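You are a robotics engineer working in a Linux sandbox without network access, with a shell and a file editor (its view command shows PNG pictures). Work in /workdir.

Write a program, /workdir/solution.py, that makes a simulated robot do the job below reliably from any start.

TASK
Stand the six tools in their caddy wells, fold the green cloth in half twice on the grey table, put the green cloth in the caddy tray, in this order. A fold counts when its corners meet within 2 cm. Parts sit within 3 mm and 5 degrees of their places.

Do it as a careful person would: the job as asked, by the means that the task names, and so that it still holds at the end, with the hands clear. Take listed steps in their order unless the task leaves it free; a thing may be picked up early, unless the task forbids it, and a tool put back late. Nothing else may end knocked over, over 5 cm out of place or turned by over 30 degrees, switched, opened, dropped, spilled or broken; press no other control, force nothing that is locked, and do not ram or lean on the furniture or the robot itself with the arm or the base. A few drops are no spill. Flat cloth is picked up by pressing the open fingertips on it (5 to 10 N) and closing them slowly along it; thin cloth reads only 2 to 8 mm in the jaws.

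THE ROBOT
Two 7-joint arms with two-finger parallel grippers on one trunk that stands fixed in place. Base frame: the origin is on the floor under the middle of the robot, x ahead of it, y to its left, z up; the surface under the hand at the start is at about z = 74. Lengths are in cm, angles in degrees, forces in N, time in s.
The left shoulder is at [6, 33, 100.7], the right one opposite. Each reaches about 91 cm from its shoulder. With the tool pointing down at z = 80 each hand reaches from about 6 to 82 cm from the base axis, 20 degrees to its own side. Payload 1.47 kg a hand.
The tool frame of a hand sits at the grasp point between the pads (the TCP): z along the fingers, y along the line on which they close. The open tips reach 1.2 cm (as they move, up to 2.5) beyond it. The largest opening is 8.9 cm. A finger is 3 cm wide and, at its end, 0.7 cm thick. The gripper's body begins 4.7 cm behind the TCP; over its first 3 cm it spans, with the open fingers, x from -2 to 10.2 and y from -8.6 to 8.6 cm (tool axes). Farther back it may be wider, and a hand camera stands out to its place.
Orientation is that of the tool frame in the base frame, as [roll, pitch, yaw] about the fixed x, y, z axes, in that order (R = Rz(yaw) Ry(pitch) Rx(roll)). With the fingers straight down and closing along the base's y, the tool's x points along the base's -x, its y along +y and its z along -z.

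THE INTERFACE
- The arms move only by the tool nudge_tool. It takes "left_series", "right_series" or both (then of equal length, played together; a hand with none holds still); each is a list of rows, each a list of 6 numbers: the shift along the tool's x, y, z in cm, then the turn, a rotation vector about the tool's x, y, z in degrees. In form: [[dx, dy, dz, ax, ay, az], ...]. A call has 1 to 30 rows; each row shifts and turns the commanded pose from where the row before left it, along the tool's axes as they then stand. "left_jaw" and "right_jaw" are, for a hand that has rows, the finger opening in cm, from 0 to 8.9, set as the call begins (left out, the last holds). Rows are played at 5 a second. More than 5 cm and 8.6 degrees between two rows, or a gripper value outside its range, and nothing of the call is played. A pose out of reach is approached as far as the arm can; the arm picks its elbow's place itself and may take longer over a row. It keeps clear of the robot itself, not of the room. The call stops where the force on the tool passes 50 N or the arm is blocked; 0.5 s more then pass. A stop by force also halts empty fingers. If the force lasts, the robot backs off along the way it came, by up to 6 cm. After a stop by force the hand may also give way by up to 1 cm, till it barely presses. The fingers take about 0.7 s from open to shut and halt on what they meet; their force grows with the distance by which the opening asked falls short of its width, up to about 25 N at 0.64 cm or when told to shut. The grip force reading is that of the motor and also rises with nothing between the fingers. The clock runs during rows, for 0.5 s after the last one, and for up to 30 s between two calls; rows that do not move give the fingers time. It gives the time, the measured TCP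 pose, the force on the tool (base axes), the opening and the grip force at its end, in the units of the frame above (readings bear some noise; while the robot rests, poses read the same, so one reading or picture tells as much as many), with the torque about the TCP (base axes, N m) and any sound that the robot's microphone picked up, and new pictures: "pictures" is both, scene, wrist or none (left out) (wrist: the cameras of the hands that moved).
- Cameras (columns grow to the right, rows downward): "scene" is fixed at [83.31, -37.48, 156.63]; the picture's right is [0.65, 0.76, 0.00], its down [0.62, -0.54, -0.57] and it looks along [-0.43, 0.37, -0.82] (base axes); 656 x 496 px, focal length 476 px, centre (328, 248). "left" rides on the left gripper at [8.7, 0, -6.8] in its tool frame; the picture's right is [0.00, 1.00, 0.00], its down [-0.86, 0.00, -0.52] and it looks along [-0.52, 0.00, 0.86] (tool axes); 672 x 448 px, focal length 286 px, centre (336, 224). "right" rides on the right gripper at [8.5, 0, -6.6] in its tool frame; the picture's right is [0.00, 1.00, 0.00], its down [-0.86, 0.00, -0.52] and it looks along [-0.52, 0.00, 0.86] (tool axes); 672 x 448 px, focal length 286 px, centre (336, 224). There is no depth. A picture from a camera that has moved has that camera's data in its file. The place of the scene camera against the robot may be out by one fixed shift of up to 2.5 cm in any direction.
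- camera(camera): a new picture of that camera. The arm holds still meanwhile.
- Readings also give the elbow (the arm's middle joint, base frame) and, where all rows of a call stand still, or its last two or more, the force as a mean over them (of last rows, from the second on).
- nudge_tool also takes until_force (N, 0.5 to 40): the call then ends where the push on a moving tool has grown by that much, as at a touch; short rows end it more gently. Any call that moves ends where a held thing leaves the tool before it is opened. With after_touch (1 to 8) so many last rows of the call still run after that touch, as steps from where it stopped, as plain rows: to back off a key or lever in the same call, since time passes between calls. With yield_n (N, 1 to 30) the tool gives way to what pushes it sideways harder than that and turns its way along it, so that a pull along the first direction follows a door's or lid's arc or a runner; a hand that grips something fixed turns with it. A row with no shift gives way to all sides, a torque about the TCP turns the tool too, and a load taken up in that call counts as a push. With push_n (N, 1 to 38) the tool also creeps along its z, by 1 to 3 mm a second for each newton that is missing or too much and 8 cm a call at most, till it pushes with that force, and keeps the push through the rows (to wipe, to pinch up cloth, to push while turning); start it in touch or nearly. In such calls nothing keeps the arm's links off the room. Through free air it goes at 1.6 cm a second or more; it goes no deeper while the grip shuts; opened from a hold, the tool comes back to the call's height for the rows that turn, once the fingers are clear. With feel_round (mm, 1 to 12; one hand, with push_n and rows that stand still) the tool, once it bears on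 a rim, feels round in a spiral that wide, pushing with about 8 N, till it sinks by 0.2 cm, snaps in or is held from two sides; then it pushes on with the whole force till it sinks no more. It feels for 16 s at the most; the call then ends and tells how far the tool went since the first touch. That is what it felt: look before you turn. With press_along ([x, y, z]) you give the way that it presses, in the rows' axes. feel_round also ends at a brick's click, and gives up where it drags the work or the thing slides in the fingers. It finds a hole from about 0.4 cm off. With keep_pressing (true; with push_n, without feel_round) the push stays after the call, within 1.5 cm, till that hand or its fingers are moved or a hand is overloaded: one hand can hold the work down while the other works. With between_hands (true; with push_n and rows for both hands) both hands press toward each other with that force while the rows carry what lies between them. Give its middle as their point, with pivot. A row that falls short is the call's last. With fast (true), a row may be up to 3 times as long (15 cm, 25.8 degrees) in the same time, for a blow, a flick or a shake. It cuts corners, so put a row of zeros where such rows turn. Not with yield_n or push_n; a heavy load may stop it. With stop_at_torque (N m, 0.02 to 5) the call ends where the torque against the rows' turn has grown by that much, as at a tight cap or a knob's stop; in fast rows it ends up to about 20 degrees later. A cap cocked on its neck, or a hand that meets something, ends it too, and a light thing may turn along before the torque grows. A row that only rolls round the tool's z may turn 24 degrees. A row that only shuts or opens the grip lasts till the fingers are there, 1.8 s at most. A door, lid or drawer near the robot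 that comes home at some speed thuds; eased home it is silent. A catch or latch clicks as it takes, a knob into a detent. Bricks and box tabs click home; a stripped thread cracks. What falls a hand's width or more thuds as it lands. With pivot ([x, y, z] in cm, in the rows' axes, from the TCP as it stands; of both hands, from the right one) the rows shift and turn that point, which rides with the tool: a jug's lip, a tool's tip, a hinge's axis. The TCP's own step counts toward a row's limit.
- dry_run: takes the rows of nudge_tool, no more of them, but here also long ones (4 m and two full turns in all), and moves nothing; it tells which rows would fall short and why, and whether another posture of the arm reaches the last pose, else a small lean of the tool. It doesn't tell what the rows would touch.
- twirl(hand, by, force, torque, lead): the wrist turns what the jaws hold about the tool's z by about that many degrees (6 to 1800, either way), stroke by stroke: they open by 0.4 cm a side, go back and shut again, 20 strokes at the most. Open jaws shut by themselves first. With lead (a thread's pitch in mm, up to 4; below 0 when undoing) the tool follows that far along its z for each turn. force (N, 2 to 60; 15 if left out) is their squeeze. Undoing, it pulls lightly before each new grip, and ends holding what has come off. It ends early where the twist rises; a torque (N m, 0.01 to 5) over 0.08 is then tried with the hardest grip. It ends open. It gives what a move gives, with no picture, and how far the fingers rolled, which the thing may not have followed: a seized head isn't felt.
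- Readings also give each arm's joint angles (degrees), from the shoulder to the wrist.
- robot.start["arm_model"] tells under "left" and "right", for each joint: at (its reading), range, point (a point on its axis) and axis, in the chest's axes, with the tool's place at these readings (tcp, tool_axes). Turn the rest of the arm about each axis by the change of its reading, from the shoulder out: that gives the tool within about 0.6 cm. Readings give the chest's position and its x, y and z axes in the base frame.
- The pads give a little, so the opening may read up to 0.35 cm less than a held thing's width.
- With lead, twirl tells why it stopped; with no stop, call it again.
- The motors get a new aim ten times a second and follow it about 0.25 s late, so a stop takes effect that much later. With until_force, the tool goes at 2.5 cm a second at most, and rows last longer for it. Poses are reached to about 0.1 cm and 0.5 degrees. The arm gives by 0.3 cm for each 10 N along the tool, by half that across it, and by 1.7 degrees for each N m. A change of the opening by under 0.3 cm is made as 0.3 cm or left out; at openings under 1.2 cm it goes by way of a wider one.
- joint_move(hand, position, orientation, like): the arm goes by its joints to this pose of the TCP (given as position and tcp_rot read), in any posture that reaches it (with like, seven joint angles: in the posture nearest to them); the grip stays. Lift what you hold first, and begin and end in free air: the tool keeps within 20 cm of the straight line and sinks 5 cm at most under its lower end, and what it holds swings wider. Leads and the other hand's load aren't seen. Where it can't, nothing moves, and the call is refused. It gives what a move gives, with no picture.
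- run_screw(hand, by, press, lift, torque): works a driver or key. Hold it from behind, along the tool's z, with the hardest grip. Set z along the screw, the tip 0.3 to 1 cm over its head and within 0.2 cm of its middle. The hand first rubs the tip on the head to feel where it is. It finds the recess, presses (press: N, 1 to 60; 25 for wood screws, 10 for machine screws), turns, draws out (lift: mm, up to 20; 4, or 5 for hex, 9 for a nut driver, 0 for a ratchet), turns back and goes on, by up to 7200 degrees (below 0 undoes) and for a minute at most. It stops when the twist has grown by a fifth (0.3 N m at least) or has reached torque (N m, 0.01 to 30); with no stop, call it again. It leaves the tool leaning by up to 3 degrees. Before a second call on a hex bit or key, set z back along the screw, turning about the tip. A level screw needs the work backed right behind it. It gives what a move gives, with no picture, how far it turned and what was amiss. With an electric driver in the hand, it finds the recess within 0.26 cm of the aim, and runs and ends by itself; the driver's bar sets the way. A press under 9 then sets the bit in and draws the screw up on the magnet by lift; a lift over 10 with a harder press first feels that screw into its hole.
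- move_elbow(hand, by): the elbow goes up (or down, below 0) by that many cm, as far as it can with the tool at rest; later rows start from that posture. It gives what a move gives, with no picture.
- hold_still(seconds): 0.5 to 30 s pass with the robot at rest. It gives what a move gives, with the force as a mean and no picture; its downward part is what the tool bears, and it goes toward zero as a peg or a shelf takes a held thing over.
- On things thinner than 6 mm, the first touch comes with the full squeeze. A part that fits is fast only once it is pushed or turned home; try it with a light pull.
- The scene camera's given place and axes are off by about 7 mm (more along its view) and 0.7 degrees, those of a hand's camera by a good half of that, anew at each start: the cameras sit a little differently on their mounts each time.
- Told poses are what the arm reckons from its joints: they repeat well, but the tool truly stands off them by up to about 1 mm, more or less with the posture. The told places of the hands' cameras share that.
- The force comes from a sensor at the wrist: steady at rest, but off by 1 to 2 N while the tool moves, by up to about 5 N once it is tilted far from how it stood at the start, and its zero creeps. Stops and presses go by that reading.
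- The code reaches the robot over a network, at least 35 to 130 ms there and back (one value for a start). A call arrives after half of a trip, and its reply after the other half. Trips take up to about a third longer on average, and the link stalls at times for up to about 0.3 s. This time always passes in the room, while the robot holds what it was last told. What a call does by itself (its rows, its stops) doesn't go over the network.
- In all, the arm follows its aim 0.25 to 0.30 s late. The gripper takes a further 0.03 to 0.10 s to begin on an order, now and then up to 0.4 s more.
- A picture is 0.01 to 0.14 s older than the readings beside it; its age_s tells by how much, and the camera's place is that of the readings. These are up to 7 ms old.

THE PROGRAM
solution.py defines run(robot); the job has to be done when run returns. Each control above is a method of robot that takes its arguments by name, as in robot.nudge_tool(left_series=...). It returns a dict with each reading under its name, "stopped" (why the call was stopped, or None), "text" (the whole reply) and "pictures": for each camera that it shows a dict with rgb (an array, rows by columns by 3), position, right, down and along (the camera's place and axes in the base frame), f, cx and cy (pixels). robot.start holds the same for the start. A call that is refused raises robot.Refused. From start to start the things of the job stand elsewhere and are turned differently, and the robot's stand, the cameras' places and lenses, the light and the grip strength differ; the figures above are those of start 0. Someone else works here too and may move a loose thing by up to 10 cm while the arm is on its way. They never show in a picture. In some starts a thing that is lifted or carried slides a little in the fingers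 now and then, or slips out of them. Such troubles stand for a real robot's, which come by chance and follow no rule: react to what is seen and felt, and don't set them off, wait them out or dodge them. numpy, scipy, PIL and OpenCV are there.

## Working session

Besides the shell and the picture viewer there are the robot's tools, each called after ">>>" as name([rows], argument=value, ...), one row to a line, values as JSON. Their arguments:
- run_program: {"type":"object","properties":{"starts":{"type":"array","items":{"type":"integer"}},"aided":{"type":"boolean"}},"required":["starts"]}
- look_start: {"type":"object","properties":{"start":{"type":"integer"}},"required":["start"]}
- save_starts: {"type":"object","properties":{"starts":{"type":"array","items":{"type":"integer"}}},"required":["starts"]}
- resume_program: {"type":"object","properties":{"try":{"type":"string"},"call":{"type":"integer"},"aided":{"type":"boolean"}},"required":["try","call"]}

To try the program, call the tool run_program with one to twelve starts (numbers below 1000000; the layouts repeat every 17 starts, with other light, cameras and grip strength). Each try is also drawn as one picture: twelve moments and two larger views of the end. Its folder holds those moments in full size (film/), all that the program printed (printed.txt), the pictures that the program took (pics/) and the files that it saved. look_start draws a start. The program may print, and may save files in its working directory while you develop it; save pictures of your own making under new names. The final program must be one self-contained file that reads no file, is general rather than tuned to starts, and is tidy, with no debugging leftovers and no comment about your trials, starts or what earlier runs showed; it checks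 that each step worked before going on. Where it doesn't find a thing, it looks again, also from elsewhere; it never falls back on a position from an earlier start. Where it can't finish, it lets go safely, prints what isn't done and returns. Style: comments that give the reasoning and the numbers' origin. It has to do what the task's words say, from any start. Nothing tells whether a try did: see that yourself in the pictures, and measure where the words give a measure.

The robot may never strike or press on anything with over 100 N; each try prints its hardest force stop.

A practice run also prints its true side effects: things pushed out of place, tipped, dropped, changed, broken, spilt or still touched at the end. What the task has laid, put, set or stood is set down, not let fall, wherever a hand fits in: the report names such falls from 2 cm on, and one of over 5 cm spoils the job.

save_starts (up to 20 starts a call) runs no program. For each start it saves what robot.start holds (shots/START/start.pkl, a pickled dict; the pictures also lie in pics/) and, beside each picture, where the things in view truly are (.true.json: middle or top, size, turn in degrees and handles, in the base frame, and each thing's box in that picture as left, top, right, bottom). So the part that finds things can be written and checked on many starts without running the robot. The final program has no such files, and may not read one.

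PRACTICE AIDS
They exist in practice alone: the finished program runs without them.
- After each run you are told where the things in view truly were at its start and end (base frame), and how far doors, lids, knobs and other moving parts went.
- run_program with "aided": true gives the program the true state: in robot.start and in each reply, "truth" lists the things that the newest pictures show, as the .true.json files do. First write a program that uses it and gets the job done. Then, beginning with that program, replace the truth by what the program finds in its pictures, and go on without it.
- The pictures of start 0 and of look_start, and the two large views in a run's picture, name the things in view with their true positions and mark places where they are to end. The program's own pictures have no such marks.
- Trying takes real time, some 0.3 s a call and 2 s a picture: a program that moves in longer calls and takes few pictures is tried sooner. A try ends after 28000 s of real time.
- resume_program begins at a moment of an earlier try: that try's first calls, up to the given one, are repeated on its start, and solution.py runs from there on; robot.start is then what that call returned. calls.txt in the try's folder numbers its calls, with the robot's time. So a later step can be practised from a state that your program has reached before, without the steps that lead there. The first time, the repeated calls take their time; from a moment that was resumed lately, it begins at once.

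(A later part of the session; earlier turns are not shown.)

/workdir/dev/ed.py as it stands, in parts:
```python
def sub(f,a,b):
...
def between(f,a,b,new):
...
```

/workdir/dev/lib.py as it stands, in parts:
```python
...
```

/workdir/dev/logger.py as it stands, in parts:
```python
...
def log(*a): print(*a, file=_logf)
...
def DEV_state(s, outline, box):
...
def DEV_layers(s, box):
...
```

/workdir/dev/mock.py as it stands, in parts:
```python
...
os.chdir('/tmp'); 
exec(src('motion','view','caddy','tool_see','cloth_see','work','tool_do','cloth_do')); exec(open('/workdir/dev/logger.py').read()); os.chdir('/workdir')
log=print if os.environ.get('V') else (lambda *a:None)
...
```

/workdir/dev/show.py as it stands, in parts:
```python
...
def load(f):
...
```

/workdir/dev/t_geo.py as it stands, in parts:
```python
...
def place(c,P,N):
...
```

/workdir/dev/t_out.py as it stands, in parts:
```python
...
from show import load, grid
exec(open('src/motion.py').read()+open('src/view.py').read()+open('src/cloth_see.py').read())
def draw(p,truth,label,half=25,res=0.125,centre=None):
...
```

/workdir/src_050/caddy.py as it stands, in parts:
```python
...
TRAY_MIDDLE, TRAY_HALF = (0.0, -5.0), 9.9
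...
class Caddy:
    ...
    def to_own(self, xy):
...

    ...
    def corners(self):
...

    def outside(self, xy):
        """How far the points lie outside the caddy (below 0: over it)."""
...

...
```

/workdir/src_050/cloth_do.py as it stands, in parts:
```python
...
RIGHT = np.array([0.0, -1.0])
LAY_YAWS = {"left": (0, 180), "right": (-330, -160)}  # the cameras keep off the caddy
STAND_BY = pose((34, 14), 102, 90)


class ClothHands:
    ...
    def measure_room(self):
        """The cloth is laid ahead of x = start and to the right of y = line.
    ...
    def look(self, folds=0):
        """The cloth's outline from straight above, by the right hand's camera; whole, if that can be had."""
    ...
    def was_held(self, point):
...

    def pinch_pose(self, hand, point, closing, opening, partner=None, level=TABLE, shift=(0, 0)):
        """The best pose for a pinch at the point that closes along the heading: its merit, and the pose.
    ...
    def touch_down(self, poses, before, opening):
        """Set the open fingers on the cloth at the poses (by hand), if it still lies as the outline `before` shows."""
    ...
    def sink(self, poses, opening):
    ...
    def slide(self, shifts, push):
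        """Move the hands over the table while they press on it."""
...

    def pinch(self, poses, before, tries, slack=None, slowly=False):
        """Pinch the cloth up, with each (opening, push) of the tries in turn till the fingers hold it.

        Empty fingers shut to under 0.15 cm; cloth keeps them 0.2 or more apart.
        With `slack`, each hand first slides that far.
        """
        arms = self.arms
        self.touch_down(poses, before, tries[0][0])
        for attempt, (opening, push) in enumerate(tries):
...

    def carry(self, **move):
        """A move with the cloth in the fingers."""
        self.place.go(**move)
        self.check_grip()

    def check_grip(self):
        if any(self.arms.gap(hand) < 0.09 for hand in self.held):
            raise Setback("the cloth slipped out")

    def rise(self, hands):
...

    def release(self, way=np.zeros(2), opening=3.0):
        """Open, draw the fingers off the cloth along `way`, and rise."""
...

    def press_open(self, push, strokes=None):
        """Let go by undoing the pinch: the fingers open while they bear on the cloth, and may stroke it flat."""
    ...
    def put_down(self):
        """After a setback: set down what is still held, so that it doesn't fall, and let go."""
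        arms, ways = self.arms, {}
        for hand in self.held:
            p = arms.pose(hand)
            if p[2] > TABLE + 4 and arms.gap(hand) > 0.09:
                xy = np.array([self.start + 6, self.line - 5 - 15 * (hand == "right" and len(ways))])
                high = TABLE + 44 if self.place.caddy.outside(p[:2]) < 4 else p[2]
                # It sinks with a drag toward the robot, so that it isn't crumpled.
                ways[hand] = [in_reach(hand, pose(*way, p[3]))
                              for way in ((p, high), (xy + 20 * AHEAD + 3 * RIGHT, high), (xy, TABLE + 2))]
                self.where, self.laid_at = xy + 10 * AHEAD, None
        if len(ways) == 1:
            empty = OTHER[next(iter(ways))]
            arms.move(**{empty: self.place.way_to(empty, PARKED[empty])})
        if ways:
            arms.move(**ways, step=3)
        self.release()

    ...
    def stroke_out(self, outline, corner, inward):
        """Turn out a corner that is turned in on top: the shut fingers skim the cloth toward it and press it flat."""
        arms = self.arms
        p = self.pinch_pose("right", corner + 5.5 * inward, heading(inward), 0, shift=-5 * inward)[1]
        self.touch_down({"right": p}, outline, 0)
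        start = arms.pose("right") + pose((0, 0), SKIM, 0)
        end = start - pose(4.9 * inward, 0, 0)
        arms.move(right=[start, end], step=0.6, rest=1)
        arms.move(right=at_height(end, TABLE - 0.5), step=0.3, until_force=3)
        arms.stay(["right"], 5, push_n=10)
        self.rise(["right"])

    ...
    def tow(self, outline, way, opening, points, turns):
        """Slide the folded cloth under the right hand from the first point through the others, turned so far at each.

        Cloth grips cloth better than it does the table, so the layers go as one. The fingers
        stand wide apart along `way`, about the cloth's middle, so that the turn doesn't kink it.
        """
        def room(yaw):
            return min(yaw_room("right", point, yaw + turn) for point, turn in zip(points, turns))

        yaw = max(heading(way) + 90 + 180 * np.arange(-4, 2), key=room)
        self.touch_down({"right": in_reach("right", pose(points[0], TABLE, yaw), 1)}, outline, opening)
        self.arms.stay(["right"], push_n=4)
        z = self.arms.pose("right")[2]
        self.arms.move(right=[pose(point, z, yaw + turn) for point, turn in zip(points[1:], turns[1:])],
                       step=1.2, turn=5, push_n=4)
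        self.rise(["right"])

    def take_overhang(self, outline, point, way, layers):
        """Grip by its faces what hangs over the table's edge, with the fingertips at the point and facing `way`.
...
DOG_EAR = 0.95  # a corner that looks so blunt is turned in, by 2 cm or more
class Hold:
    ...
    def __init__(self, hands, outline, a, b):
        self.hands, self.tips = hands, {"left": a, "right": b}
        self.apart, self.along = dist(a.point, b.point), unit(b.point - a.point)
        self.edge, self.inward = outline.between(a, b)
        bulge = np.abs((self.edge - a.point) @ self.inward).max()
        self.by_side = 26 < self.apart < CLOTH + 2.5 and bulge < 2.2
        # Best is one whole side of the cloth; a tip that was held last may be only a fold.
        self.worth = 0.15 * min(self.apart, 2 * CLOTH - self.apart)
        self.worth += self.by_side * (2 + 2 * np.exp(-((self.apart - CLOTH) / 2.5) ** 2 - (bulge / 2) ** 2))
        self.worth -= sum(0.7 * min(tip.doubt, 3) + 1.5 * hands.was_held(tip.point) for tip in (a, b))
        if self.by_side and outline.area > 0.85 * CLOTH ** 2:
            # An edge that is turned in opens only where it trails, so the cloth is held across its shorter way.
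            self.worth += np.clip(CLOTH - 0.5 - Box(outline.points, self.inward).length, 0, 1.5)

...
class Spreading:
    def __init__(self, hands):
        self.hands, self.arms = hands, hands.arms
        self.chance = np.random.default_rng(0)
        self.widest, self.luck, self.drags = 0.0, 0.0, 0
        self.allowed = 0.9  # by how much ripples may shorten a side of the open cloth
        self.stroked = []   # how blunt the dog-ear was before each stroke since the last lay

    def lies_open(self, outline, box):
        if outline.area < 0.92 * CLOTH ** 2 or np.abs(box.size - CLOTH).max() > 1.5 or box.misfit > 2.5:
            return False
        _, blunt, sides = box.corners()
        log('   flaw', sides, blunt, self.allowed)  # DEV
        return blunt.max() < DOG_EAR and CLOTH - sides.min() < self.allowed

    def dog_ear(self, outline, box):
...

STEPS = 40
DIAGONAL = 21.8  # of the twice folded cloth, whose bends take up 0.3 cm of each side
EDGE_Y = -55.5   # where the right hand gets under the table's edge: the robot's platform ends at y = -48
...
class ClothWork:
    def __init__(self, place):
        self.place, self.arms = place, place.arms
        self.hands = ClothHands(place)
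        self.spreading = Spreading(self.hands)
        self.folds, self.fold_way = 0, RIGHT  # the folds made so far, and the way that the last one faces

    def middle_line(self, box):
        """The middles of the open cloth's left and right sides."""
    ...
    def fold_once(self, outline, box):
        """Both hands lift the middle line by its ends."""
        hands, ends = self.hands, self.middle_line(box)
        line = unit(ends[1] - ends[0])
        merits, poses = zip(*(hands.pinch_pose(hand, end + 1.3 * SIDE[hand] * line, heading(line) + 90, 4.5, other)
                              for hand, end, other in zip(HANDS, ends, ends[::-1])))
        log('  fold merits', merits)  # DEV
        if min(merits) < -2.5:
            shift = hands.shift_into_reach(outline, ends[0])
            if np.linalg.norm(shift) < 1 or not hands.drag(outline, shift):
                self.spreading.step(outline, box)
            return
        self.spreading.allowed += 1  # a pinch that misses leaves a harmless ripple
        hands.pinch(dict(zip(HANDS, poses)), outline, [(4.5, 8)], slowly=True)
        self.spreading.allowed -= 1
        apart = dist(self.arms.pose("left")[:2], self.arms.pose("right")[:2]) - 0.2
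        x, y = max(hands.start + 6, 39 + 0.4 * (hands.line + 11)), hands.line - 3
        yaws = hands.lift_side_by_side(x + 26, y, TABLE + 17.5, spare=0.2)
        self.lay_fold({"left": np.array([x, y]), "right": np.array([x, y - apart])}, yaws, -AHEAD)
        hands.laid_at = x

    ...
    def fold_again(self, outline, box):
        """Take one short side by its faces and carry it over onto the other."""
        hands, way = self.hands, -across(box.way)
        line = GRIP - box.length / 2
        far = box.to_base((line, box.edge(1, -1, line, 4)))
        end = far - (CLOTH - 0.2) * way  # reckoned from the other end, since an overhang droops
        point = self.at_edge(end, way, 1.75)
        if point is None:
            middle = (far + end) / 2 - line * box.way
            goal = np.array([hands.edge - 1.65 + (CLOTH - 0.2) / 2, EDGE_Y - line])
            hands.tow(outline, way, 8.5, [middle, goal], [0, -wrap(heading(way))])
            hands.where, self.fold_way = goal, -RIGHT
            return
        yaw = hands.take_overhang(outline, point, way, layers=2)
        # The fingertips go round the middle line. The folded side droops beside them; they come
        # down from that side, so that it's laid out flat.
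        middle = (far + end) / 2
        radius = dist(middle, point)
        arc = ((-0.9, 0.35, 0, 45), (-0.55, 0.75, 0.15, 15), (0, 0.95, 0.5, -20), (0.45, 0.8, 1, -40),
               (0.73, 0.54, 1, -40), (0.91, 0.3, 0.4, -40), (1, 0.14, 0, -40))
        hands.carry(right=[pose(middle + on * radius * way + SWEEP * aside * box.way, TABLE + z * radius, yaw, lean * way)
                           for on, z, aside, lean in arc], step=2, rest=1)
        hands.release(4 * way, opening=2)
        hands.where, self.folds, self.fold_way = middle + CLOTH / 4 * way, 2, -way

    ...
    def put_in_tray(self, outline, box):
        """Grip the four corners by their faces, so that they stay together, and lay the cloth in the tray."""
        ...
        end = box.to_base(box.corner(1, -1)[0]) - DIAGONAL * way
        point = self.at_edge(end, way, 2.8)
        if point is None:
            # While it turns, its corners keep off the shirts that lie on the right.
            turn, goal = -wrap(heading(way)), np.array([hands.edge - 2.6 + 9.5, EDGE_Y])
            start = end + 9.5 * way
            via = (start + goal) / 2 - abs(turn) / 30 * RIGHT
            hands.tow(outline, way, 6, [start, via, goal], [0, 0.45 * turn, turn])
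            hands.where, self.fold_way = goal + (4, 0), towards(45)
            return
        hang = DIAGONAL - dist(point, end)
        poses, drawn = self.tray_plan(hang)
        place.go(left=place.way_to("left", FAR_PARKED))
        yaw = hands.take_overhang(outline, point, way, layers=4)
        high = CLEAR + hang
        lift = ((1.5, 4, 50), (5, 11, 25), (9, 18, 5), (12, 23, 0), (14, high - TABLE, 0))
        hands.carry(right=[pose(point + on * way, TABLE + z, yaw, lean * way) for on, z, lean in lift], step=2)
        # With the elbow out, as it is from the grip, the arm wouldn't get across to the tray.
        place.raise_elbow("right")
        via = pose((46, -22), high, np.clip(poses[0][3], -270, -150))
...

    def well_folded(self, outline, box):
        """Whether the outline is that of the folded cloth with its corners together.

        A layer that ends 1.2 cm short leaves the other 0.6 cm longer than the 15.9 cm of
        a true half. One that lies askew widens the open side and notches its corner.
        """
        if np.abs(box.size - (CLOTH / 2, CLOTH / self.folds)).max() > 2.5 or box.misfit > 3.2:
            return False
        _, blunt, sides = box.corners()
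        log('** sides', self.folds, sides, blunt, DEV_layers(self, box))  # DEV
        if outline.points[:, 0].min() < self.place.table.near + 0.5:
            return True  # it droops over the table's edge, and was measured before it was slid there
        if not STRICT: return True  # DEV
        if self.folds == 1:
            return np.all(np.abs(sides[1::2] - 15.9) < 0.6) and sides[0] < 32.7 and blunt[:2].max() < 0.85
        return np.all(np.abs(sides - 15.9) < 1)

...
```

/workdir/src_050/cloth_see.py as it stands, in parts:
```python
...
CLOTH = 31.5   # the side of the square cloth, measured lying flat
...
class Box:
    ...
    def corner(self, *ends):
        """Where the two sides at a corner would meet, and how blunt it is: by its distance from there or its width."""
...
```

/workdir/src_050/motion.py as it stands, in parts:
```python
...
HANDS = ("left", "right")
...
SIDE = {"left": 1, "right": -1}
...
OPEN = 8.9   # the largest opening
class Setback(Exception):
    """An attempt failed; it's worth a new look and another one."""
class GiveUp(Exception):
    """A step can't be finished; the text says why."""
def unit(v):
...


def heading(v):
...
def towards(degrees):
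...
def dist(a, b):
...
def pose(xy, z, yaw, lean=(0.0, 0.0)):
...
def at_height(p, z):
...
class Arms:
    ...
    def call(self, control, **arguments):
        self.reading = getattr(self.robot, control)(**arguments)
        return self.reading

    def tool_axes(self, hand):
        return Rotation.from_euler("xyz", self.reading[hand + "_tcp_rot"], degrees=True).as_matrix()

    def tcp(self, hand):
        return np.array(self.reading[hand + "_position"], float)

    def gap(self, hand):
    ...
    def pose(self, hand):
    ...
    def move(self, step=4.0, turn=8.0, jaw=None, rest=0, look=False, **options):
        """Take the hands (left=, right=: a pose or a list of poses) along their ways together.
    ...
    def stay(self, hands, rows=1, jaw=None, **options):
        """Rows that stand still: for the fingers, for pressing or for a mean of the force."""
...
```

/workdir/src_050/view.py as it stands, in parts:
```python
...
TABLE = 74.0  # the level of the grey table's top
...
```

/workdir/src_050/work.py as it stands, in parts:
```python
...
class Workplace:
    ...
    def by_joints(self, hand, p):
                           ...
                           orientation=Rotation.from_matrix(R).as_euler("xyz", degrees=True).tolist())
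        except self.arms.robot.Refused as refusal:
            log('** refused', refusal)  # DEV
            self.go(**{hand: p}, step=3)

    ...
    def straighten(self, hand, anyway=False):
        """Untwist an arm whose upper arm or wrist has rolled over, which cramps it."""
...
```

```bash
cd /workdir && for d in runs/049_start*; do echo "${d#runs/} $(grep '== fold2' $d/log.txt | tail -1 | sed -E 's/ +/ /g')"; done; grep -h "tray plan" runs/049_start*/log.txt | cut -c1-200; cat dev/t_tray2.py | head -40; ls viz | head -30; cat dev/crop.py
```

```text
049_start102 == fold2 261 [16.31 16.37 0.58] MEET [0.7, 1.1, 1.1, 1.2, 1.4, 1.5] [-1.45 -3.53] 236
049_start103 == fold2 273 [16.68 16.99 1.62] MEET [0.6, 1.2, 1.9, 2.2, 2.5, 2.7] [ 1.95 -3.19] 211
049_start104 == fold2 267 [16.92 16.36 1.58] MEET [0.4, 0.5, 1.0, 1.3, 1.4, 1.8] [ 0.75 -3.81] 235
049_start105 == fold2 260 [17.06 16.03 1.85] MEET [0.7, 0.9, 1.0, 1.2, 2.0, 2.1] [ 1.21 -3.57] 263
049_start106 
049_start107 == fold2 269 [16.46 16.65 0.98] MEET [0.2, 0.2, 0.9, 0.9, 1.0, 1.0] [-2.34 -3.68] 208
049_start109 == fold2 275 [16.81 17.08 1.08] MEET [0.7, 0.9, 1.4, 2.0, 2.2, 2.8] [ 1.73 -3.84] 219
049_start111 == fold2 260 [16.31 16.21 0.42] MEET [1.3, 1.4, 1.6, 2.6, 2.9, 3.0] [-0.19 -4.54] 311
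049_start114 == fold2 262 [16.48 16.13 0.46] MEET [0.9, 0.9, 1.0, 1.3, 1.5, 1.9] [ 0.31 -4.13] 202
049_start115 == fold2 256 [16.13 15.99 0.28] MEET [0.9, 1.5, 1.8, 2.2, 2.9, 3.1] [-0.49 -4.38] 312
049_start116 == fold2 261 [16.27 16.18 0.42] MEET [0.4, 0.7, 1.1, 1.4, 1.7, 1.7] [-1.02 -4.51] 213
049_start118 == fold2 264 [16.31 16.47 0.64] MEET [0.6, 1.1, 1.6, 2.8, 2.8, 3.4] [-1.66 -4.29] 330
  tray plan 7.199999999999999 0.9082453218864825 [ 25.19   3.05  96.88 -45.81   0.     0.  ] [ 42.1   19.48  76.8  -45.81   0.     0.  ] 44.187021054916
  tray plan 7.199999999999999 0.85865761775651 [  47.68  -19.3    97.12 -172.88   -0.      0.  ] [  44.73    4.34   76.8  -172.88   -0.      0.  ] 97.11581547219588
  tray plan 7.199999999999999 0.9074802717881552 [  53.21   -2.98   97.36 -138.57   -0.      0.  ] [  37.29   15.05   76.8  -138.57   -0.      0.  ] 131.42551041133976
  tray plan 7.199999999999999 0.9074802717881547 [  61.94   -6.4    96.97 -130.71   -0.      0.  ] [  44.      9.04   76.8  -130.71   -0.      0.  ] 139.28648866744487
  tray plan 7.199999999999999 0.9074802717881558 [ 23.75 -11.37  97.23 -42.34   0.     0.  ] [ 39.87   6.32  76.8  -42.34   0.     0.  ] 47.66110066022544
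  tray plan 7.199999999999999 0.9074802717881569 [  60.89    0.86   97.24 -137.01   -0.      0.  ] [  44.56   18.37   76.8  -137.01   -0.      0.  ] 132.98956814327977
  tray plan 7.199999999999999 0.9074802717881569 [  39.47   20.45   96.95 -163.25    0.     -0.  ] [  46.28   -2.2    76.8  -163.25    0.     -0.  ] -73.24797884962267
  tray plan 7.199999999999999 0.9074802717881556 [  32.73  -14.06   97.01 -213.77    0.      0.  ] [  45.9     5.64   76.8  -213.77    0.      0.  ] 56.232569703543625
  tray plan 7.199999999999999 0.9074802717881589 [  36.87   24.45   97.34 -156.97    0.     -0.  ] [  46.27    2.32   76.8  -156.97    0.     -0.  ] -66.96620093298341
  tray plan 7.199999999999999 0.9074802717881549 [  27.97   25.61   97.38 -119.      0.     -0.  ] [  49.03   13.93   76.8  -119.      0.     -0.  ] -29.003081282116252
  tray plan 7.199999999999999 0.907480271788156 [ 25.26  13.89  97.44 -83.91   0.     0.  ] [ 49.26  16.45  76.8  -83.91   0.     0.  ] 6.090957347514332
from lib import *
exec(src('motion','view','caddy','tool_see','cloth_see','work','tool_do','cloth_do'))
np.set_printoptions(precision=1, suppress=True, linewidth=200); log=lambda *a: print(*a) if 'tray' in a[0] else None
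for k,pl in sorted(pickle.load(open('dev/places.pkl','rb')).items()):
    place=Workplace(type('R',(),{'start':{}})); place.caddy=Caddy(pl); place.table.near=20; place.table.left=30
    for t in place.tools: t.foot=on_level(place.caddy.well(t.well),FLOOR)
    print(k,end=' '); ClothWork(place).tray_plan(19.0)
a.png
b.png
cal008.pkl
"""crop.py cols scale run:calls[:cams] ... : crop round the green"""
from lib import *
import os, cv2
ims=[]; S=int(os.environ.get('S',400))
for a in sys.argv[2:]:
    parts=a.split(':')+['','']
    for run in sorted(glob.glob('runs/'+parts[0])):
        if parts[1].startswith('@'): sel=[int(l.split()[-1]) for l in open(run+'/log.txt') if l.startswith('** '+parts[1][1:])]
        else: sel=[n for t in parts[1].split(',') for n in range(int(t.partition('-')[0]),int(t.partition('-')[2] or t)+1)]
        for n in sel:
            if not glob.glob(f'{run}/r{n:03d}.pkl'): continue
            d=load(f'{run}/r{n:03d}.pkl')
            for cam,p in d['pictures'].items():
                if cam[0] not in (parts[2] or 'r'): continue
                f=cv2.GaussianBlur(p['rgb'].astype(np.float32)/255,(0,0),1); m=((f[...,1]-np.maximum(f[...,0],f[...,2]))/(f[...,1]+.12)>0.2).astype(np.uint8)
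                m=cv2.morphologyEx(m,cv2.MORPH_OPEN,np.ones((5,5)))
                if not m.any(): continue
                x,y,w,h=cv2.boundingRect(m); r=max(w,h)*0.56; s=S/2/r
                M=np.array([[s,0,S/2-s*(x+w/2)],[0,s,S/2-s*(y+h/2)]])
                im=cv2.warpAffine(np.ascontiguousarray(p['rgb'][...,::-1]),M,(S,S),flags=cv2.INTER_CUBIC); im=np.clip(im*1.25,0,255).astype(np.uint8)
                t=truth(d,'green cloth')
                if t:
                    for j,C in enumerate(np.array(t['own_corners'])):
                        v=C-p['position']; q=np.array([p['cx'],p['cy']])+p['f']*np.array([v@p['right'],v@p['down']])/(v@p['along']); q=M@np.r_[q,1]
                        cv2.circle(im,tuple(q.astype(int)),2,(0,0,255),-1); cv2.putText(im,'ABCD'[j],tuple((q+(4,-4)).astype(int)),0,0.4,(0,0,200),1)
                cv2.putText(im,run[5:8]+' s'+run[14:]+' #%d'%n+cam[0],(3,13),0,0.45,(0,0,0),1); ims.append(im)
grid(ims,int(sys.argv[1]),1,'viz/a.png'); print(len(ims))
```

```bash
cd /workdir && for r in 049_start106 049_start118 050_start119 048_start0; do echo $r; grep -E "^  #" runs/$r/log.txt | awk '{n++; if (n%35==0) printf "%s/%s  ", $3,$4} END {print $3,$4}'; done; ls runs | sed 's/_start.*//' | uniq -c | tail -8
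```

```text
049_start106
w121/t105.8  w212/t182.9  w409/t276.0  w574/t366.0  w696/t427.8  w832/t520.4  w1016/t610.3  w1304/t701.7  w1566/t787.1  w1858/t876.8  w1934 t909.5
049_start118
w115/t101.8  w208/t182.1  w391/t263.3  w557/t349.1  w698/t434.7  w851/t518.8  w1004/t600.2  w1150/t686.8  w1386/t772.0  w1496 t804.4
050_start119
w542/t102.2  w936/t183.2  w1352/t269.7  w1849/t359.8  w2526/t457.4  w3063/t557.5  w3221 t583.6
048_start0
w229/t350.5  w382 t375.7
      1 043
      1 044
      1 045
      1 046
      1 047
      1 048
     12 049
     12 050
```

```bash
cd /workdir && cat > /tmp/e1.py <<'EOF'
import sys; sys.path.insert(0,'/workdir/dev')
from ed import *
F='src/cloth_do.py'
between(F,'    def pinch(self, poses','    def carry(self','''    def pinch(self, poses, before, tries, slack=None, slowly=False, thickest=OPEN):
        """Pinch the cloth up, with each (opening, push) of the tries in turn till the fingers hold it.

        Empty fingers shut to under 0.15 cm; cloth keeps them 0.2 or more apart.
        With `slack`, each hand first slides that far.
        """
        arms = self.arms
        self.touch_down(poses, before, tries[0][0])
        for attempt, (opening, push) in enumerate(tries, 1):
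            if attempt > 1:
                self.sink(poses, opening)
            arms.stay(poses, 2, push_n=push)
            if slack:
                self.slide({hand: slack[hand] for hand in poses}, push)
            for jaw in (*np.arange(opening - 0.5, 1.4, -0.5), 0) if slowly else (0,):
                arms.stay(poses, 1, jaw=jaw, push_n=push)
            log('  GRIP', opening, push, *[arms.gap(hand) for hand in poses])  # DEV
            missed = [hand for hand in poses if not 0.18 <= arms.gap(hand) <= thickest]
            if missed:
                # Opened on the cloth, the fingers spread out again what they've gathered.
                missed = list(poses) if attempt == len(tries) else missed
                arms.stay(missed, 1, jaw=opening, push_n=push)
            arms.move(**{hand: at_height(arms.pose(hand), p[2] + 1.5) for hand, p in poses.items()}, step=1)
            self.held.update({hand: opening for hand in poses if hand not in missed and arms.gap(hand) >= EMPTY})
            poses = {hand: p for hand, p in poses.items() if hand not in self.held}
            if not poses:
                return
        if self.held:
            self.press_open(6)
        self.rise(poses)
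        raise Setback("the fingers didn't get a good pinch")

''')
sub(F,'STAND_BY = pose((34, 14), 102, 90)\n','STAND_BY = pose((34, 14), 102, 90)\nEMPTY = 0.09  # fingers that close further than this have lost the cloth\n')
sub(F,'if any(self.arms.gap(hand) < 0.09 for hand in self.held):','if any(self.arms.gap(hand) < EMPTY for hand in self.held):')
sub(F,'if p[2] > TABLE + 4 and arms.gap(hand) > 0.09:','if p[2] > TABLE + 4 and arms.gap(hand) >= EMPTY:')
sub(F,'start = arms.pose("right") + pose((0, 0), SKIM, 0)','start = arms.pose("right") + pose((0, 0), 0.2, 0)')
sub(F,'''                       step=1.2, turn=5, push_n=4)
        self.rise(["right"])
''','''                       step=1.2, turn=5, push_n=4)
        self.rise(["right"])
        self.where, self.laid_at = points[-1], None
''')
sub(F,'''        if self.by_side and outline.area > 0.85 * CLOTH ** 2:
            # An edge''','''        if self.by_side and outline.area < 0.7 * CLOTH ** 2 and hands.was_held(a.point) and hands.was_held(b.point):
            self.worth -= 4  # a doubled cloth stays doubled for as long as it's held by its crease
        if self.by_side and outline.area > 0.85 * CLOTH ** 2:
            # An edge''')
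sub(F,'''        self.allowed = 0.9  # by how much ripples may shorten a side of the open cloth
        self.stroked = []   # how blunt the dog-ear was before each stroke since the last lay

    def lies_open(self, outline, box):
        if outline.area < 0.92 * CLOTH ** 2 or np.abs(box.size - CLOTH).max() > 1.5 or box.misfit > 2.5:
            return False
        _, blunt, sides = box.corners()
        log('   flaw', sides, blunt, self.allowed)  # DEV
        return blunt.max() < DOG_EAR and CLOTH - sides.min() < self.allowed
''','''        self.allowed = 1.15  # by how much ripples may shorten a side of the open cloth
        self.stroked = []    # how blunt the dog-ear was before each stroke since the last lay
        self.pinches = 0     # the tries at the first fold since the last lay

    def lies_open(self, outline, box, lenient):
        if outline.area < 0.92 * CLOTH ** 2 or np.abs(box.size - CLOTH).max() > 1.5 or box.misfit > 2.5:
            return False
        _, blunt, sides = box.corners()
        log('   flaw', sides, blunt, self.allowed)  # DEV
        # A pinch that was undone leaves a harmless ripple on the middle line.
        return lenient or blunt.max() < DOG_EAR and CLOTH - sides.min() < self.allowed + min(self.pinches, 1)
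''')
sub(F,'''        self.stroked = []
        self.allowed = min(self.allowed + 0.2 * (outline.area > 0.92 * CLOTH ** 2), 1.6)
''','''        # Each lay of a cloth that is open already may turn a corner in, so less is asked each time.
        self.allowed = min(self.allowed + 0.15 * (outline.area > 0.92 * CLOTH ** 2), 1.6)
        self.stroked, self.pinches = [], 0
''')
sub(F,'''STEPS = 40
DIAGONAL''','''# Opening, push and the thickest pinch that is taken, for each try at the first fold. A pinch of
# more than two layers (0.38 cm) has gathered more on one side than on the other and shifts the crease.
FOLD_PINCHES = ((3.8, 9, 0.38), (3.3, 10, 0.38), (4.5, 8, OPEN))
LAST_REDO = 1500  # s on the robot's clock, after which a rough fold is no longer undone
TIME_UP = 2000    # s, after which nothing more is tried
DIAGONAL''')
sub(F,'''        self.folds, self.fold_way = 0, RIGHT  # the folds made so far, and the way that the last one faces
''','''        self.folds, self.fold_way = 0, RIGHT  # the folds made so far, and the way that the last one faces
        self.rough = False                    # whether a fold was kept although it didn't look true
''')
sub(F,'''        line = unit(ends[1] - ends[0])
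        merits, poses = zip(*(hands.pinch_pose(hand, end + 1.3 * SIDE[hand] * line, heading(line) + 90, 4.5, other)
''','''        line = unit(ends[1] - ends[0])
        opening, push, thickest = FOLD_PINCHES[self.spreading.pinches % len(FOLD_PINCHES)]
        merits, poses = zip(*(hands.pinch_pose(hand, end + 1.3 * SIDE[hand] * line, heading(line) + 90, opening, other)
''')
sub(F,'''        self.spreading.allowed += 1  # a pinch that misses leaves a harmless ripple
        hands.pinch(dict(zip(HANDS, poses)), outline, [(4.5, 8)], slowly=True)
        self.spreading.allowed -= 1
''','''        self.spreading.pinches += 1
        hands.pinch(dict(zip(HANDS, poses)), outline, [(opening, push)], slowly=True, thickest=thickest)
''')
sub(F,'''        line = GRIP - box.length / 2
''','''        line = 5.5 - box.length / 2  # held farther from them, the open corners tuck under
''')
sub(F,'''            hands.where, self.fold_way = goal, -RIGHT
''','''            self.fold_way = -RIGHT
''')
sub(F,'''        # The fingertips go round the middle line. The folded side droops beside them; they come
        # down from that side, so that it's laid out flat.
''','''        # The fingertips go round the middle line: how far on and how high (in radii), how far aside, and the
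        # lean. The creased side droops beside them; they come down from that side, so that it's laid out flat.
''')
between(F,'        arc = ((-0.9','        hands.release(4 * way','''        arc = ((-0.9, 0.35, 0, 45), (-0.55, 0.75, 0.25, 15), (0, 0.97, 1.25, -20), (0.5, 0.82, 2.5, -40),
               (0.79, 0.54, 2.5, -40), (0.93, 0.3, 0.25, -40), (1, 0.14, 0, -40))
        hands.carry(right=[pose(middle + on * radius * way + aside * box.way, TABLE + z * radius, yaw, lean * way)
                           for on, z, aside, lean in arc], step=2, rest=1)
''')
sub(F,'''            hands.where, self.fold_way = goal + (4, 0), towards(45)
            return
        hang = DIAGONAL - dist(point, end)
''','''            self.fold_way = towards(45)
            return
        place.check_caddy()
        hands.measure_room()
        hang = DIAGONAL - dist(point, end)
''')
between(F,'    def well_folded(self',None,'''    def looks_true(self, outline, box):
        """Whether the folded cloth's outline is that of layers whose corners lie together.

        A layer that ends 1.2 cm short leaves the other 0.6 cm longer than the 15.9 cm of
        a true half. One that lies askew widens the open side and notches its corner.
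        """
        _, blunt, sides = box.corners()
        log('** sides', self.folds, sides, blunt, DEV_layers(self, box))  # DEV
        if outline.points[:, 0].min() < self.place.table.near + 0.5:
            return True  # it droops over the table's edge, and was measured before it was slid there
        if self.folds == 1:
            return (np.abs(sides[1::2] - 15.9).max() < 0.6 and sides[0] < 32.8 and blunt[:2].max() < 0.85
                    and outline.area < 512)
        return np.abs(sides - 16.1).max() < 1.05

    def keeps_folds(self, outline, box, lenient):
        """Whether to go on with the cloth as it lies folded."""
        if np.abs(box.size - (CLOTH / 2, CLOTH / self.folds)).max() > 2.5 or box.misfit > 3.2:
            return False
        local = self.place.caddy.to_own(outline.points) - TRAY_MIDDLE
        if self.in_caddy(box) and np.abs(local).max() > TRAY_HALF + 1.5:
            return False  # it hangs over the tray's rim
        true = self.looks_true(outline, box)
        self.rough |= not true
        return true or lenient

    def in_caddy(self, box):
        return self.place.caddy.outside(box.middle) < 0

    def step(self, setbacks):
        """Look at the cloth and do what it needs next; returns whether it lies folded in the tray."""
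        outline = self.hands.look(self.folds)
        box = outline.box(self.fold_way)
        lenient = self.arms.time() > LAST_REDO
        DEV_state(self, outline, box)  # DEV
        # After three setbacks running, the cloth is laid out anew.
        if self.folds and (setbacks >= 3 or not self.keeps_folds(outline, box, lenient)):
            self.folds, self.fold_way, self.rough, box = 0, RIGHT, False, outline.box(RIGHT)
        if self.folds == 2 and self.in_caddy(box):
            return True
        if self.folds == 2:
            self.put_in_tray(outline, box)
        elif self.folds == 1:
            self.fold_again(outline, box)
        elif setbacks < 3 and self.spreading.lies_open(outline, box, lenient):
            self.fold_once(outline, box)
        else:
            self.spreading.step(outline, box)
        return False

    def run(self):
        setbacks = 0
        while self.arms.time() < TIME_UP and setbacks < 12:
            try:
                for hand in HANDS if setbacks > 1 else ():
                    self.place.straighten(hand, anyway=True)
                if self.step(setbacks):
                    return
                setbacks = 0
            except Setback as setback:
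                log('SETBACK', setback)  # DEV
                setbacks += 1
                self.hands.put_down()
        raise GiveUp("the cloth won't lie as it should")
''')
M='src/motion.py'
sub(M,'''        self.reading = getattr(self.robot, control)(**arguments)
        return self.reading
''','''        try:
            self.reading = getattr(self.robot, control)(**arguments)
        except self.robot.Refused as refusal:
            raise Setback(str(refusal)) from refusal
        return self.reading

    def time(self):
        return self.reading["time_s"]
''')
W='src/work.py'
sub(W,'        except self.arms.robot.Refused as refusal:\n','        except Setback as refusal:\n')
EOF
python3 /tmp/e1.py; cat dev/lib.py; grep -l "tilt" runs/029_start2/* | head; grep -E "^(==|SETBACK|  search|  locate)" runs/029_start2/log.txt | head -40
```

```text
import sys, glob, json, pickle, time
sys.path.insert(0,'dev')
from show import load, grid
def src(*names): return ''.join(open(f'/workdir/src/{n}.py').read() for n in names)
def truth(d,name):
    for t in d.get('truth') or []:
        if t['name']==name: return t
import re, numpy as np
def mount_of(run,hand='right'):
    m=np.zeros(6)
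    for l in open(run+'/log.txt'):
        if l.startswith('calibrated '+hand): m=np.array(re.findall(r'\[([^\]]*)\]',l)[1].split(),float)
    return m
def pose_at(run,n,h):
    for l in open(run+'/log.txt'):
        if l.startswith('  #%d '%n): return np.array(eval(re.search(r'\| %s (\[[^\]]*\])'%h,l).group(1)))
runs/029_start2/r002.pkl
runs/029_start2/r004.pkl
runs/029_start2/r005.pkl
runs/029_start2/r006.pkl
runs/029_start2/r007.pkl
runs/029_start2/r009.pkl
runs/029_start2/r010.pkl
runs/029_start2/r011.pkl
runs/029_start2/r012.pkl
runs/029_start2/r013.pkl
  locate putty pot 0.0 None T [38.2, 14.7, 76.9] 0
  search putty pot 0.9511574600151028 [38.16 14.71 74.4 ] [0. 0. 1.]
  locate screen spray 0.0 None T [46.8, 16.8, 79.5] 0
  search screen spray 0.8539624669993824 [46.86 16.89 74.4 ] [0. 0. 1.]
  locate air blower 0.0 None T [46.9, 10.1, 79.8] 0
  search air blower 0.9414383463222434 [46.94 10.19 74.4 ] [0. 0. 1.]
  locate lens fluid bottle 0.0 None T [37.2, 7.7, 77.4] 0
  search lens fluid bottle 0.7241627168214099 [37.23  7.7  74.4 ] [0. 0. 1.]
  locate red lens brush 0.0 None T [47.0, 3.6, 78.8] 0
  search red lens brush 0.855633260701785 [47.04  3.61 74.4 ] [0. 0. 1.]
  locate swab tube 0.0 None T [37.9, 2.4, 78.5] 0
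  search swab tube 0.8789531741066186 [37.9   2.36 74.4 ] [0. 0. 1.]
== putty pot
SETBACK stopped in row 11 (right hand): the held thing left the tool; the commanded pose is now the measured one
  locate putty pot 0.0 [38.14 14.54 74.4 ] T [24.6, 17.0, 78.1] 26
  search putty pot 0.9134700655375595 [25.02 17.09 76.4 ] [0. 0. 1.]
  locate screen spray 0.8752739462390818 [46.83 16.86 74.4 ] T [46.8, 16.8, 79.5] 0
  locate air blower 0.9470177110323821 [46.94 10.18 74.4 ] T [46.9, 10.1, 79.8] 0
  locate lens fluid bottle 0.7513774629709419 [37.27  7.67 74.4 ] T [37.2, 7.7, 77.4] 0
  locate red lens brush 0.8607916194197305 [47.08  3.64 74.4 ] T [47.0, 3.6, 78.8] 0
  locate swab tube 0.8884914412379649 [37.97  2.31 74.4 ] T [37.9, 2.4, 78.5] 0
== screen spray
  locate air blower 0.945818408141818 [46.94 10.19 74.4 ] T [46.9, 10.1, 79.8] 0
  locate lens fluid bottle 0.7475226800352153 [37.27  7.64 74.4 ] T [37.2, 7.7, 77.4] 0
  locate red lens brush 0.8555200562582033 [47.05  3.68 74.4 ] T [47.0, 3.6, 78.8] 0
  locate swab tube 0.8874182462335456 [38.   2.3 74.4] T [37.9, 2.4, 78.5] 0
== air blower
  locate lens fluid bottle 0.7517043353587644 [37.29  7.65 74.4 ] T [37.2, 7.7, 77.4] 0
  locate red lens brush 0.8792007616046169 [47.07  3.63 74.4 ] T [47.0, 3.6, 78.8] 0
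  locate swab tube 0.8884984767138205 [37.99  2.32 74.4 ] T [37.9, 2.4, 78.5] 0
== lens fluid bottle
  locate red lens brush 0.8530836238033948 [47.19  3.59 74.4 ] T [47.0, 3.6, 78.8] 0
  locate swab tube 0.8810547150985203 [38.02  2.25 74.4 ] T [37.9, 2.4, 78.5] 0
== red lens brush
  locate swab tube 0.8819646847189747 [37.91  2.26 74.4 ] T [37.9, 2.4, 78.5] 0
== swab tube
== spread 238 80
== spread 546 99
== spread 974 118
== spread 995 137grep: runs/029_start2/film: Is a directory
grep: runs/029_start2/pics: Is a directory
```

```bash
cd /workdir && grep -nE "^(==|calibrated|TOOLS)|  #.*nudge.*" runs/049_start107/log.txt | head -42 | cut -c1-170; python3 - <<'EOF'
import sys; sys.path.insert(0,'dev')
from lib import *
d=load('runs/049_start107/r009.pkl'); print(d['truth'][:3]); print([t['name'] for t in d['truth']])
EOF
```

```text
1:  #1 nudge w4 t4.6   | r [32.96, -47.06, 104.12, -150.1, -0.17, -0.1] 20 F[0.0, 0.0, -0.1] g8.89 0.1 j7 -37.2
2:  #2 nudge w10 t10.6 left_jaw=8.9  | l [39.85, 6.98, 108.96, 179.8, 13.8, -0.05] 27 F[-0.1, 0.0, -0.6] g8.89 0.0 j7 36.3
5:  #3 nudge w13 t14.4   | l [29.86, 45.03, 103.96, 119.9, 0.32, -0.16] 11 F[0.3, -0.1, 0.2] g8.89 0.2 j7 -60.9
6:  #4 nudge w18 t18.6 right_jaw=8.9  | r [49.05, 0.91, 92.05, -29.3, 0.36, 0.03] 18 F[0.2, 0.1, -0.1] g8.89 0.0 j7 -115.6
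8:  #5 nudge w24 t23.1 right_jaw=8.9  | r [44.66, -8.89, 101.06, -139.6, 15.23, 12.96] 19 F[0.2, 0.1, 0.0] g8.89 0.0 j7 -5.6
10:  #6 nudge w26 t25.2 right_jaw=8.9  | r [40.37, 5.74, 91.96, -139.3, -0.16, -0.27] 7 F[-0.1, -0.2, 0.2] g8.89 0.0 j7 6.7
12:  #7 nudge w30 t29.1 right_jaw=8.9  | r [45.9, 4.31, 91.96, -249.0, -0.01, 0.32] 16 F[0.0, 0.0, 0.2] g8.89 0.1 j7 107.4
14:calibrated right [ 39.78   1.77 271.9 ] [-0.17 -0.36 -0.38 -0.12  0.34  0.02] 0.6555683122847302 18.5 24.0
15:  #8 nudge w33 t33.0   | r [32.85, -46.96, 104.01, -150.2, -0.27, 0.07] 15 F[-0.1, 0.1, 0.1] g8.89 0.0 j7 -14.5
16:  #9 nudge w37 t36.4 left_jaw=8.9  | l [48.91, 3.37, 91.92, 33.2, -0.14, 0.03] 14 F[0.2, -0.1, 0.1] g8.89 0.0 j7 -115.9
18:  #10 nudge w42 t40.9 left_jaw=8.9  | l [35.62, 1.79, 101.03, 142.45, 16.11, -12.02] 19 F[-0.1, 0.0, -0.4] g8.89 0.0 j7 16.3
20:  #11 nudge w45 t43.0 left_jaw=8.9  | l [49.06, 9.1, 91.95, 142.7, -0.18, -0.24] 7 F[0.1, -0.5, 0.2] g8.89 0.2 j7 -10.2
22:  #12 nudge w49 t46.9 left_jaw=8.9  | l [46.04, -0.36, 91.96, 252.9, -0.1, 0.03] 16 F[0.1, -0.3, -0.5] g8.89 0.1 j7 108.8
24:calibrated left [ 39.78   1.47 272.29] [ 0.43 -0.12 -0.19 -0.28 -0.04  0.1 ] 0.75 19.0 24.0
25:  #13 nudge w52 t49.0 left_jaw=8.9  | l [32.77, 6.58, 99.95, 256.7, 0.17, 0.27] 7 F[0.3, -0.5, -0.3] g8.89 0.0 j7 128.0
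27:  #14 nudge w54 t50.8 left_jaw=8.9  | l [48.34, 2.91, 100.01, 257.2, 0.08, -0.12] 6 F[0.1, -0.1, 0.3] g8.89 0.1 j7 109.6
42:== putty pot
44:  #15 nudge w58 t53.4 left_jaw=8.9  | l [52.17, -4.17, 87.91, 255.0, -0.37, -0.21] 6 F[0.0, -0.3, -0.2] g8.89 0.0 j7 105.3
48:  #16 nudge w60 t55.2 left_jaw=6.6  | l [39.1, -3.23, 88.05, 255.0, 0.15, 0.17] 6 F[0.2, -0.2, -0.1] g6.6 0.1 j7 119.8
51:  #17 nudge w65 t60.4 until_force=4  | l [39.17, -3.06, 77.28, 255.0, 0.17, 0.26] 9 F[0.0, -0.1, 0.2] g6.6 0.1 j7 115.1
54:  #18 nudge w67 t61.5 left_jaw=3.5  | l [39.18, -3.06, 77.31, 255.0, 0.17, 0.26] 1 F[0.0, 0.0, 0.8] g4.93 27.6 j7 115.1
57:  #19 nudge w71 t64.3   | l [52.26, -4.09, 80.79, 255.0, -0.3, -0.33] 11 F[0.0, -0.2, -1.0] g4.93 28.6 j7 103.7
60:  #20 nudge w72 t65.2   | l [52.23, -3.99, 79.85, 255.0, 0.26, -0.17] 1 F[0.4, -0.1, -1.3] g4.93 28.0 j7 103.7
61:  #21 nudge w74 t67.0 until_force=3 TOUCH | l [52.21, -4.02, 79.03, 255.0, 0.08, 0.29] 17 F[0.1, -0.5, -1.0] g4.93 27.3 j7 103.9
63:  #22 nudge w78 t69.7 push_n=6 yield_n=1  | l [52.2, -4.05, 77.31, 255.0, 0.15, 0.17] 10 F[-1.9, 0.8, 6.2] g4.93 27.7 j7 103.4
65:  #23 nudge w80 t71.1 left_jaw=6.93  | l [52.19, -4.05, 77.31, 255.0, 0.17, 0.26] 1 F[0.4, -0.4, -0.1] g6.89 0.0 j7 103.5
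66:  #24 nudge w81 t73.1   | l [52.13, -3.92, 87.59, 255.0, 0.17, 0.26] 7 F[0.3, -0.2, -0.3] g6.89 0.1 j7 106.1
67:  #25 nudge w85 t75.5 left_jaw=8.9  | l [32.9, 6.55, 100.02, 256.6, -0.32, -0.03] 9 F[0.2, 0.0, -0.3] g8.89 0.1 j7 127.7
69:  #26 nudge w87 t77.3 left_jaw=8.9  | l [48.31, 2.95, 100.03, 257.0, -0.07, 0.12] 6 F[-0.1, -0.4, -0.5] g8.89 0.1 j7 109.3
77:== screen spray
79:  #27 nudge w91 t81.6 left_jaw=8.9  | l [51.77, 8.3, 88.0, 142.7, 0.02, -0.14] 17 F[0.2, 0.2, -0.3] g8.89 0.0 j7 -13.4
83:  #28 nudge w94 t84.1 left_jaw=4.6  | l [30.66, -6.33, 88.05, 142.8, 0.1, -0.2] 9 F[-0.1, -0.1, 0.2] g4.55 0.1 j7 20.3
86:  #29 nudge w99 t88.6 until_force=4  | l [30.79, -6.17, 78.78, 142.3, -0.12, 0.34] 8 F[0.1, 0.0, -0.2] g4.55 0.1 j7 17.6
89:  #30 nudge w102 t89.9 left_jaw=1.5  | l [30.8, -6.17, 78.8, 142.3, -0.12, 0.34] 1 F[0.3, -0.1, 0.1] g2.97 27.9 j7 17.7
92:  #31 nudge w108 t94.0   | l [51.76, 8.4, 82.35, 142.3, -0.06, -0.08] 17 F[0.2, -0.1, -0.6] g2.97 27.9 j7 -14.8
95:  #32 nudge w110 t94.8   | l [51.71, 8.36, 81.41, 142.8, 0.02, -0.14] 1 F[0.0, 0.0, -0.9] g2.97 27.8 j7 -14.5
96:  #33 nudge w115 t98.5 until_force=3 TOUCH | l [51.73, 8.37, 78.81, 142.3, 0.42, 0.05] 17 F[0.2, 0.5, 0.1] g2.97 28.5 j7 -16.4
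99:  #34 nudge w116 t99.5 left_jaw=4.970000000000001  | l [51.73, 8.37, 78.81, 142.3, 0.42, 0.05] 1 F[0.2, 0.4, -0.1] g4.95 0.0 j7 -16.4
100:  #35 nudge w118 t101.5   | l [51.73, 8.35, 88.0, 142.3, 0.5, -0.01] 6 F[0.5, 0.2, -0.2] g4.95 0.1 j7 -13.1
101:  #36 nudge w121 t103.7 left_jaw=8.9  | l [42.87, 9.51, 100.05, 182.2, -0.4, -0.02] 8 F[0.5, 0.0, -0.6] g8.84 0.0 j7 36.5
103:  #37 nudge w123 t105.5 left_jaw=8.9  | l [43.42, -6.54, 99.91, 182.1, -0.1, 0.1] 6 F[0.1, 0.1, -0.1] g8.84 0.1 j7 47.1
110:== air blower
[{'name': 'putty pot', 'centre': [39.1, -3.0, 76.9], 'size': [5.0, 5.0, 5.0], 'yaw': -87.0, 'tilt': 0, 'foot_top_z': [74.4, 79.4]}, {'name': 'lens fluid bottle', 'centre': [39.3, 4.0, 77.4], 'size': [1.6, 1.6, 6.1], 'yaw': -87.0, 'tilt': 0, 'foot_top_z': [74.4, 80.5]}, {'name': 'air blower', 'centre': [29.9, 0.6, 79.8], 'size': [4.0, 4.0, 10.8], 'yaw': -87.0, 'tilt': 0, 'foot_top_z': [74.4, 85.2]}]
['putty pot', 'lens fluid bottle', 'air blower', 'red lens brush', 'screen spray', 'swab tube', 'green cloth', 'grey table', 'caddy tray', 'cleaning caddy', 'scrap tray', 'thumb nut', 'battery cell', 'contact lid', 'cell frame']
```

```bash
cd /workdir && python3 - <<'EOF'
import sys; sys.path.insert(0,'dev')
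from lib import *
import cv2
ims=[]
for r,n in (('049_start107',5),('049_start107',10),('049_start104',5),('049_start116',10)):
    d=load(f'runs/{r}/r{n:03d}.pkl'); p=list(d['pictures'].values())[0]
    im=np.ascontiguousarray(p['rgb'][...,::-1]); ims.append(cv2.resize(im[100:400,130:560],None,fx=1.8,fy=1.8,interpolation=cv2.INTER_CUBIC))
cv2.imwrite('viz/a.png',np.vstack([np.hstack(ims[:2]),np.hstack(ims[2:])]))
EOF
grep -hE "^  (search|locate|pick).* T .* [1-9][0-9]*$" runs/*/log.txt | awk '$NF>8' | wc -l; grep -lE "^  (search|locate|pick).* T .* [1-9][0-9]$" runs/*/log.txt
```

```text
22
runs/009_start1/log.txt
runs/009_start3/log.txt
runs/010_start3/log.txt
runs/011_start4/log.txt
runs/029_start2/log.txt
```

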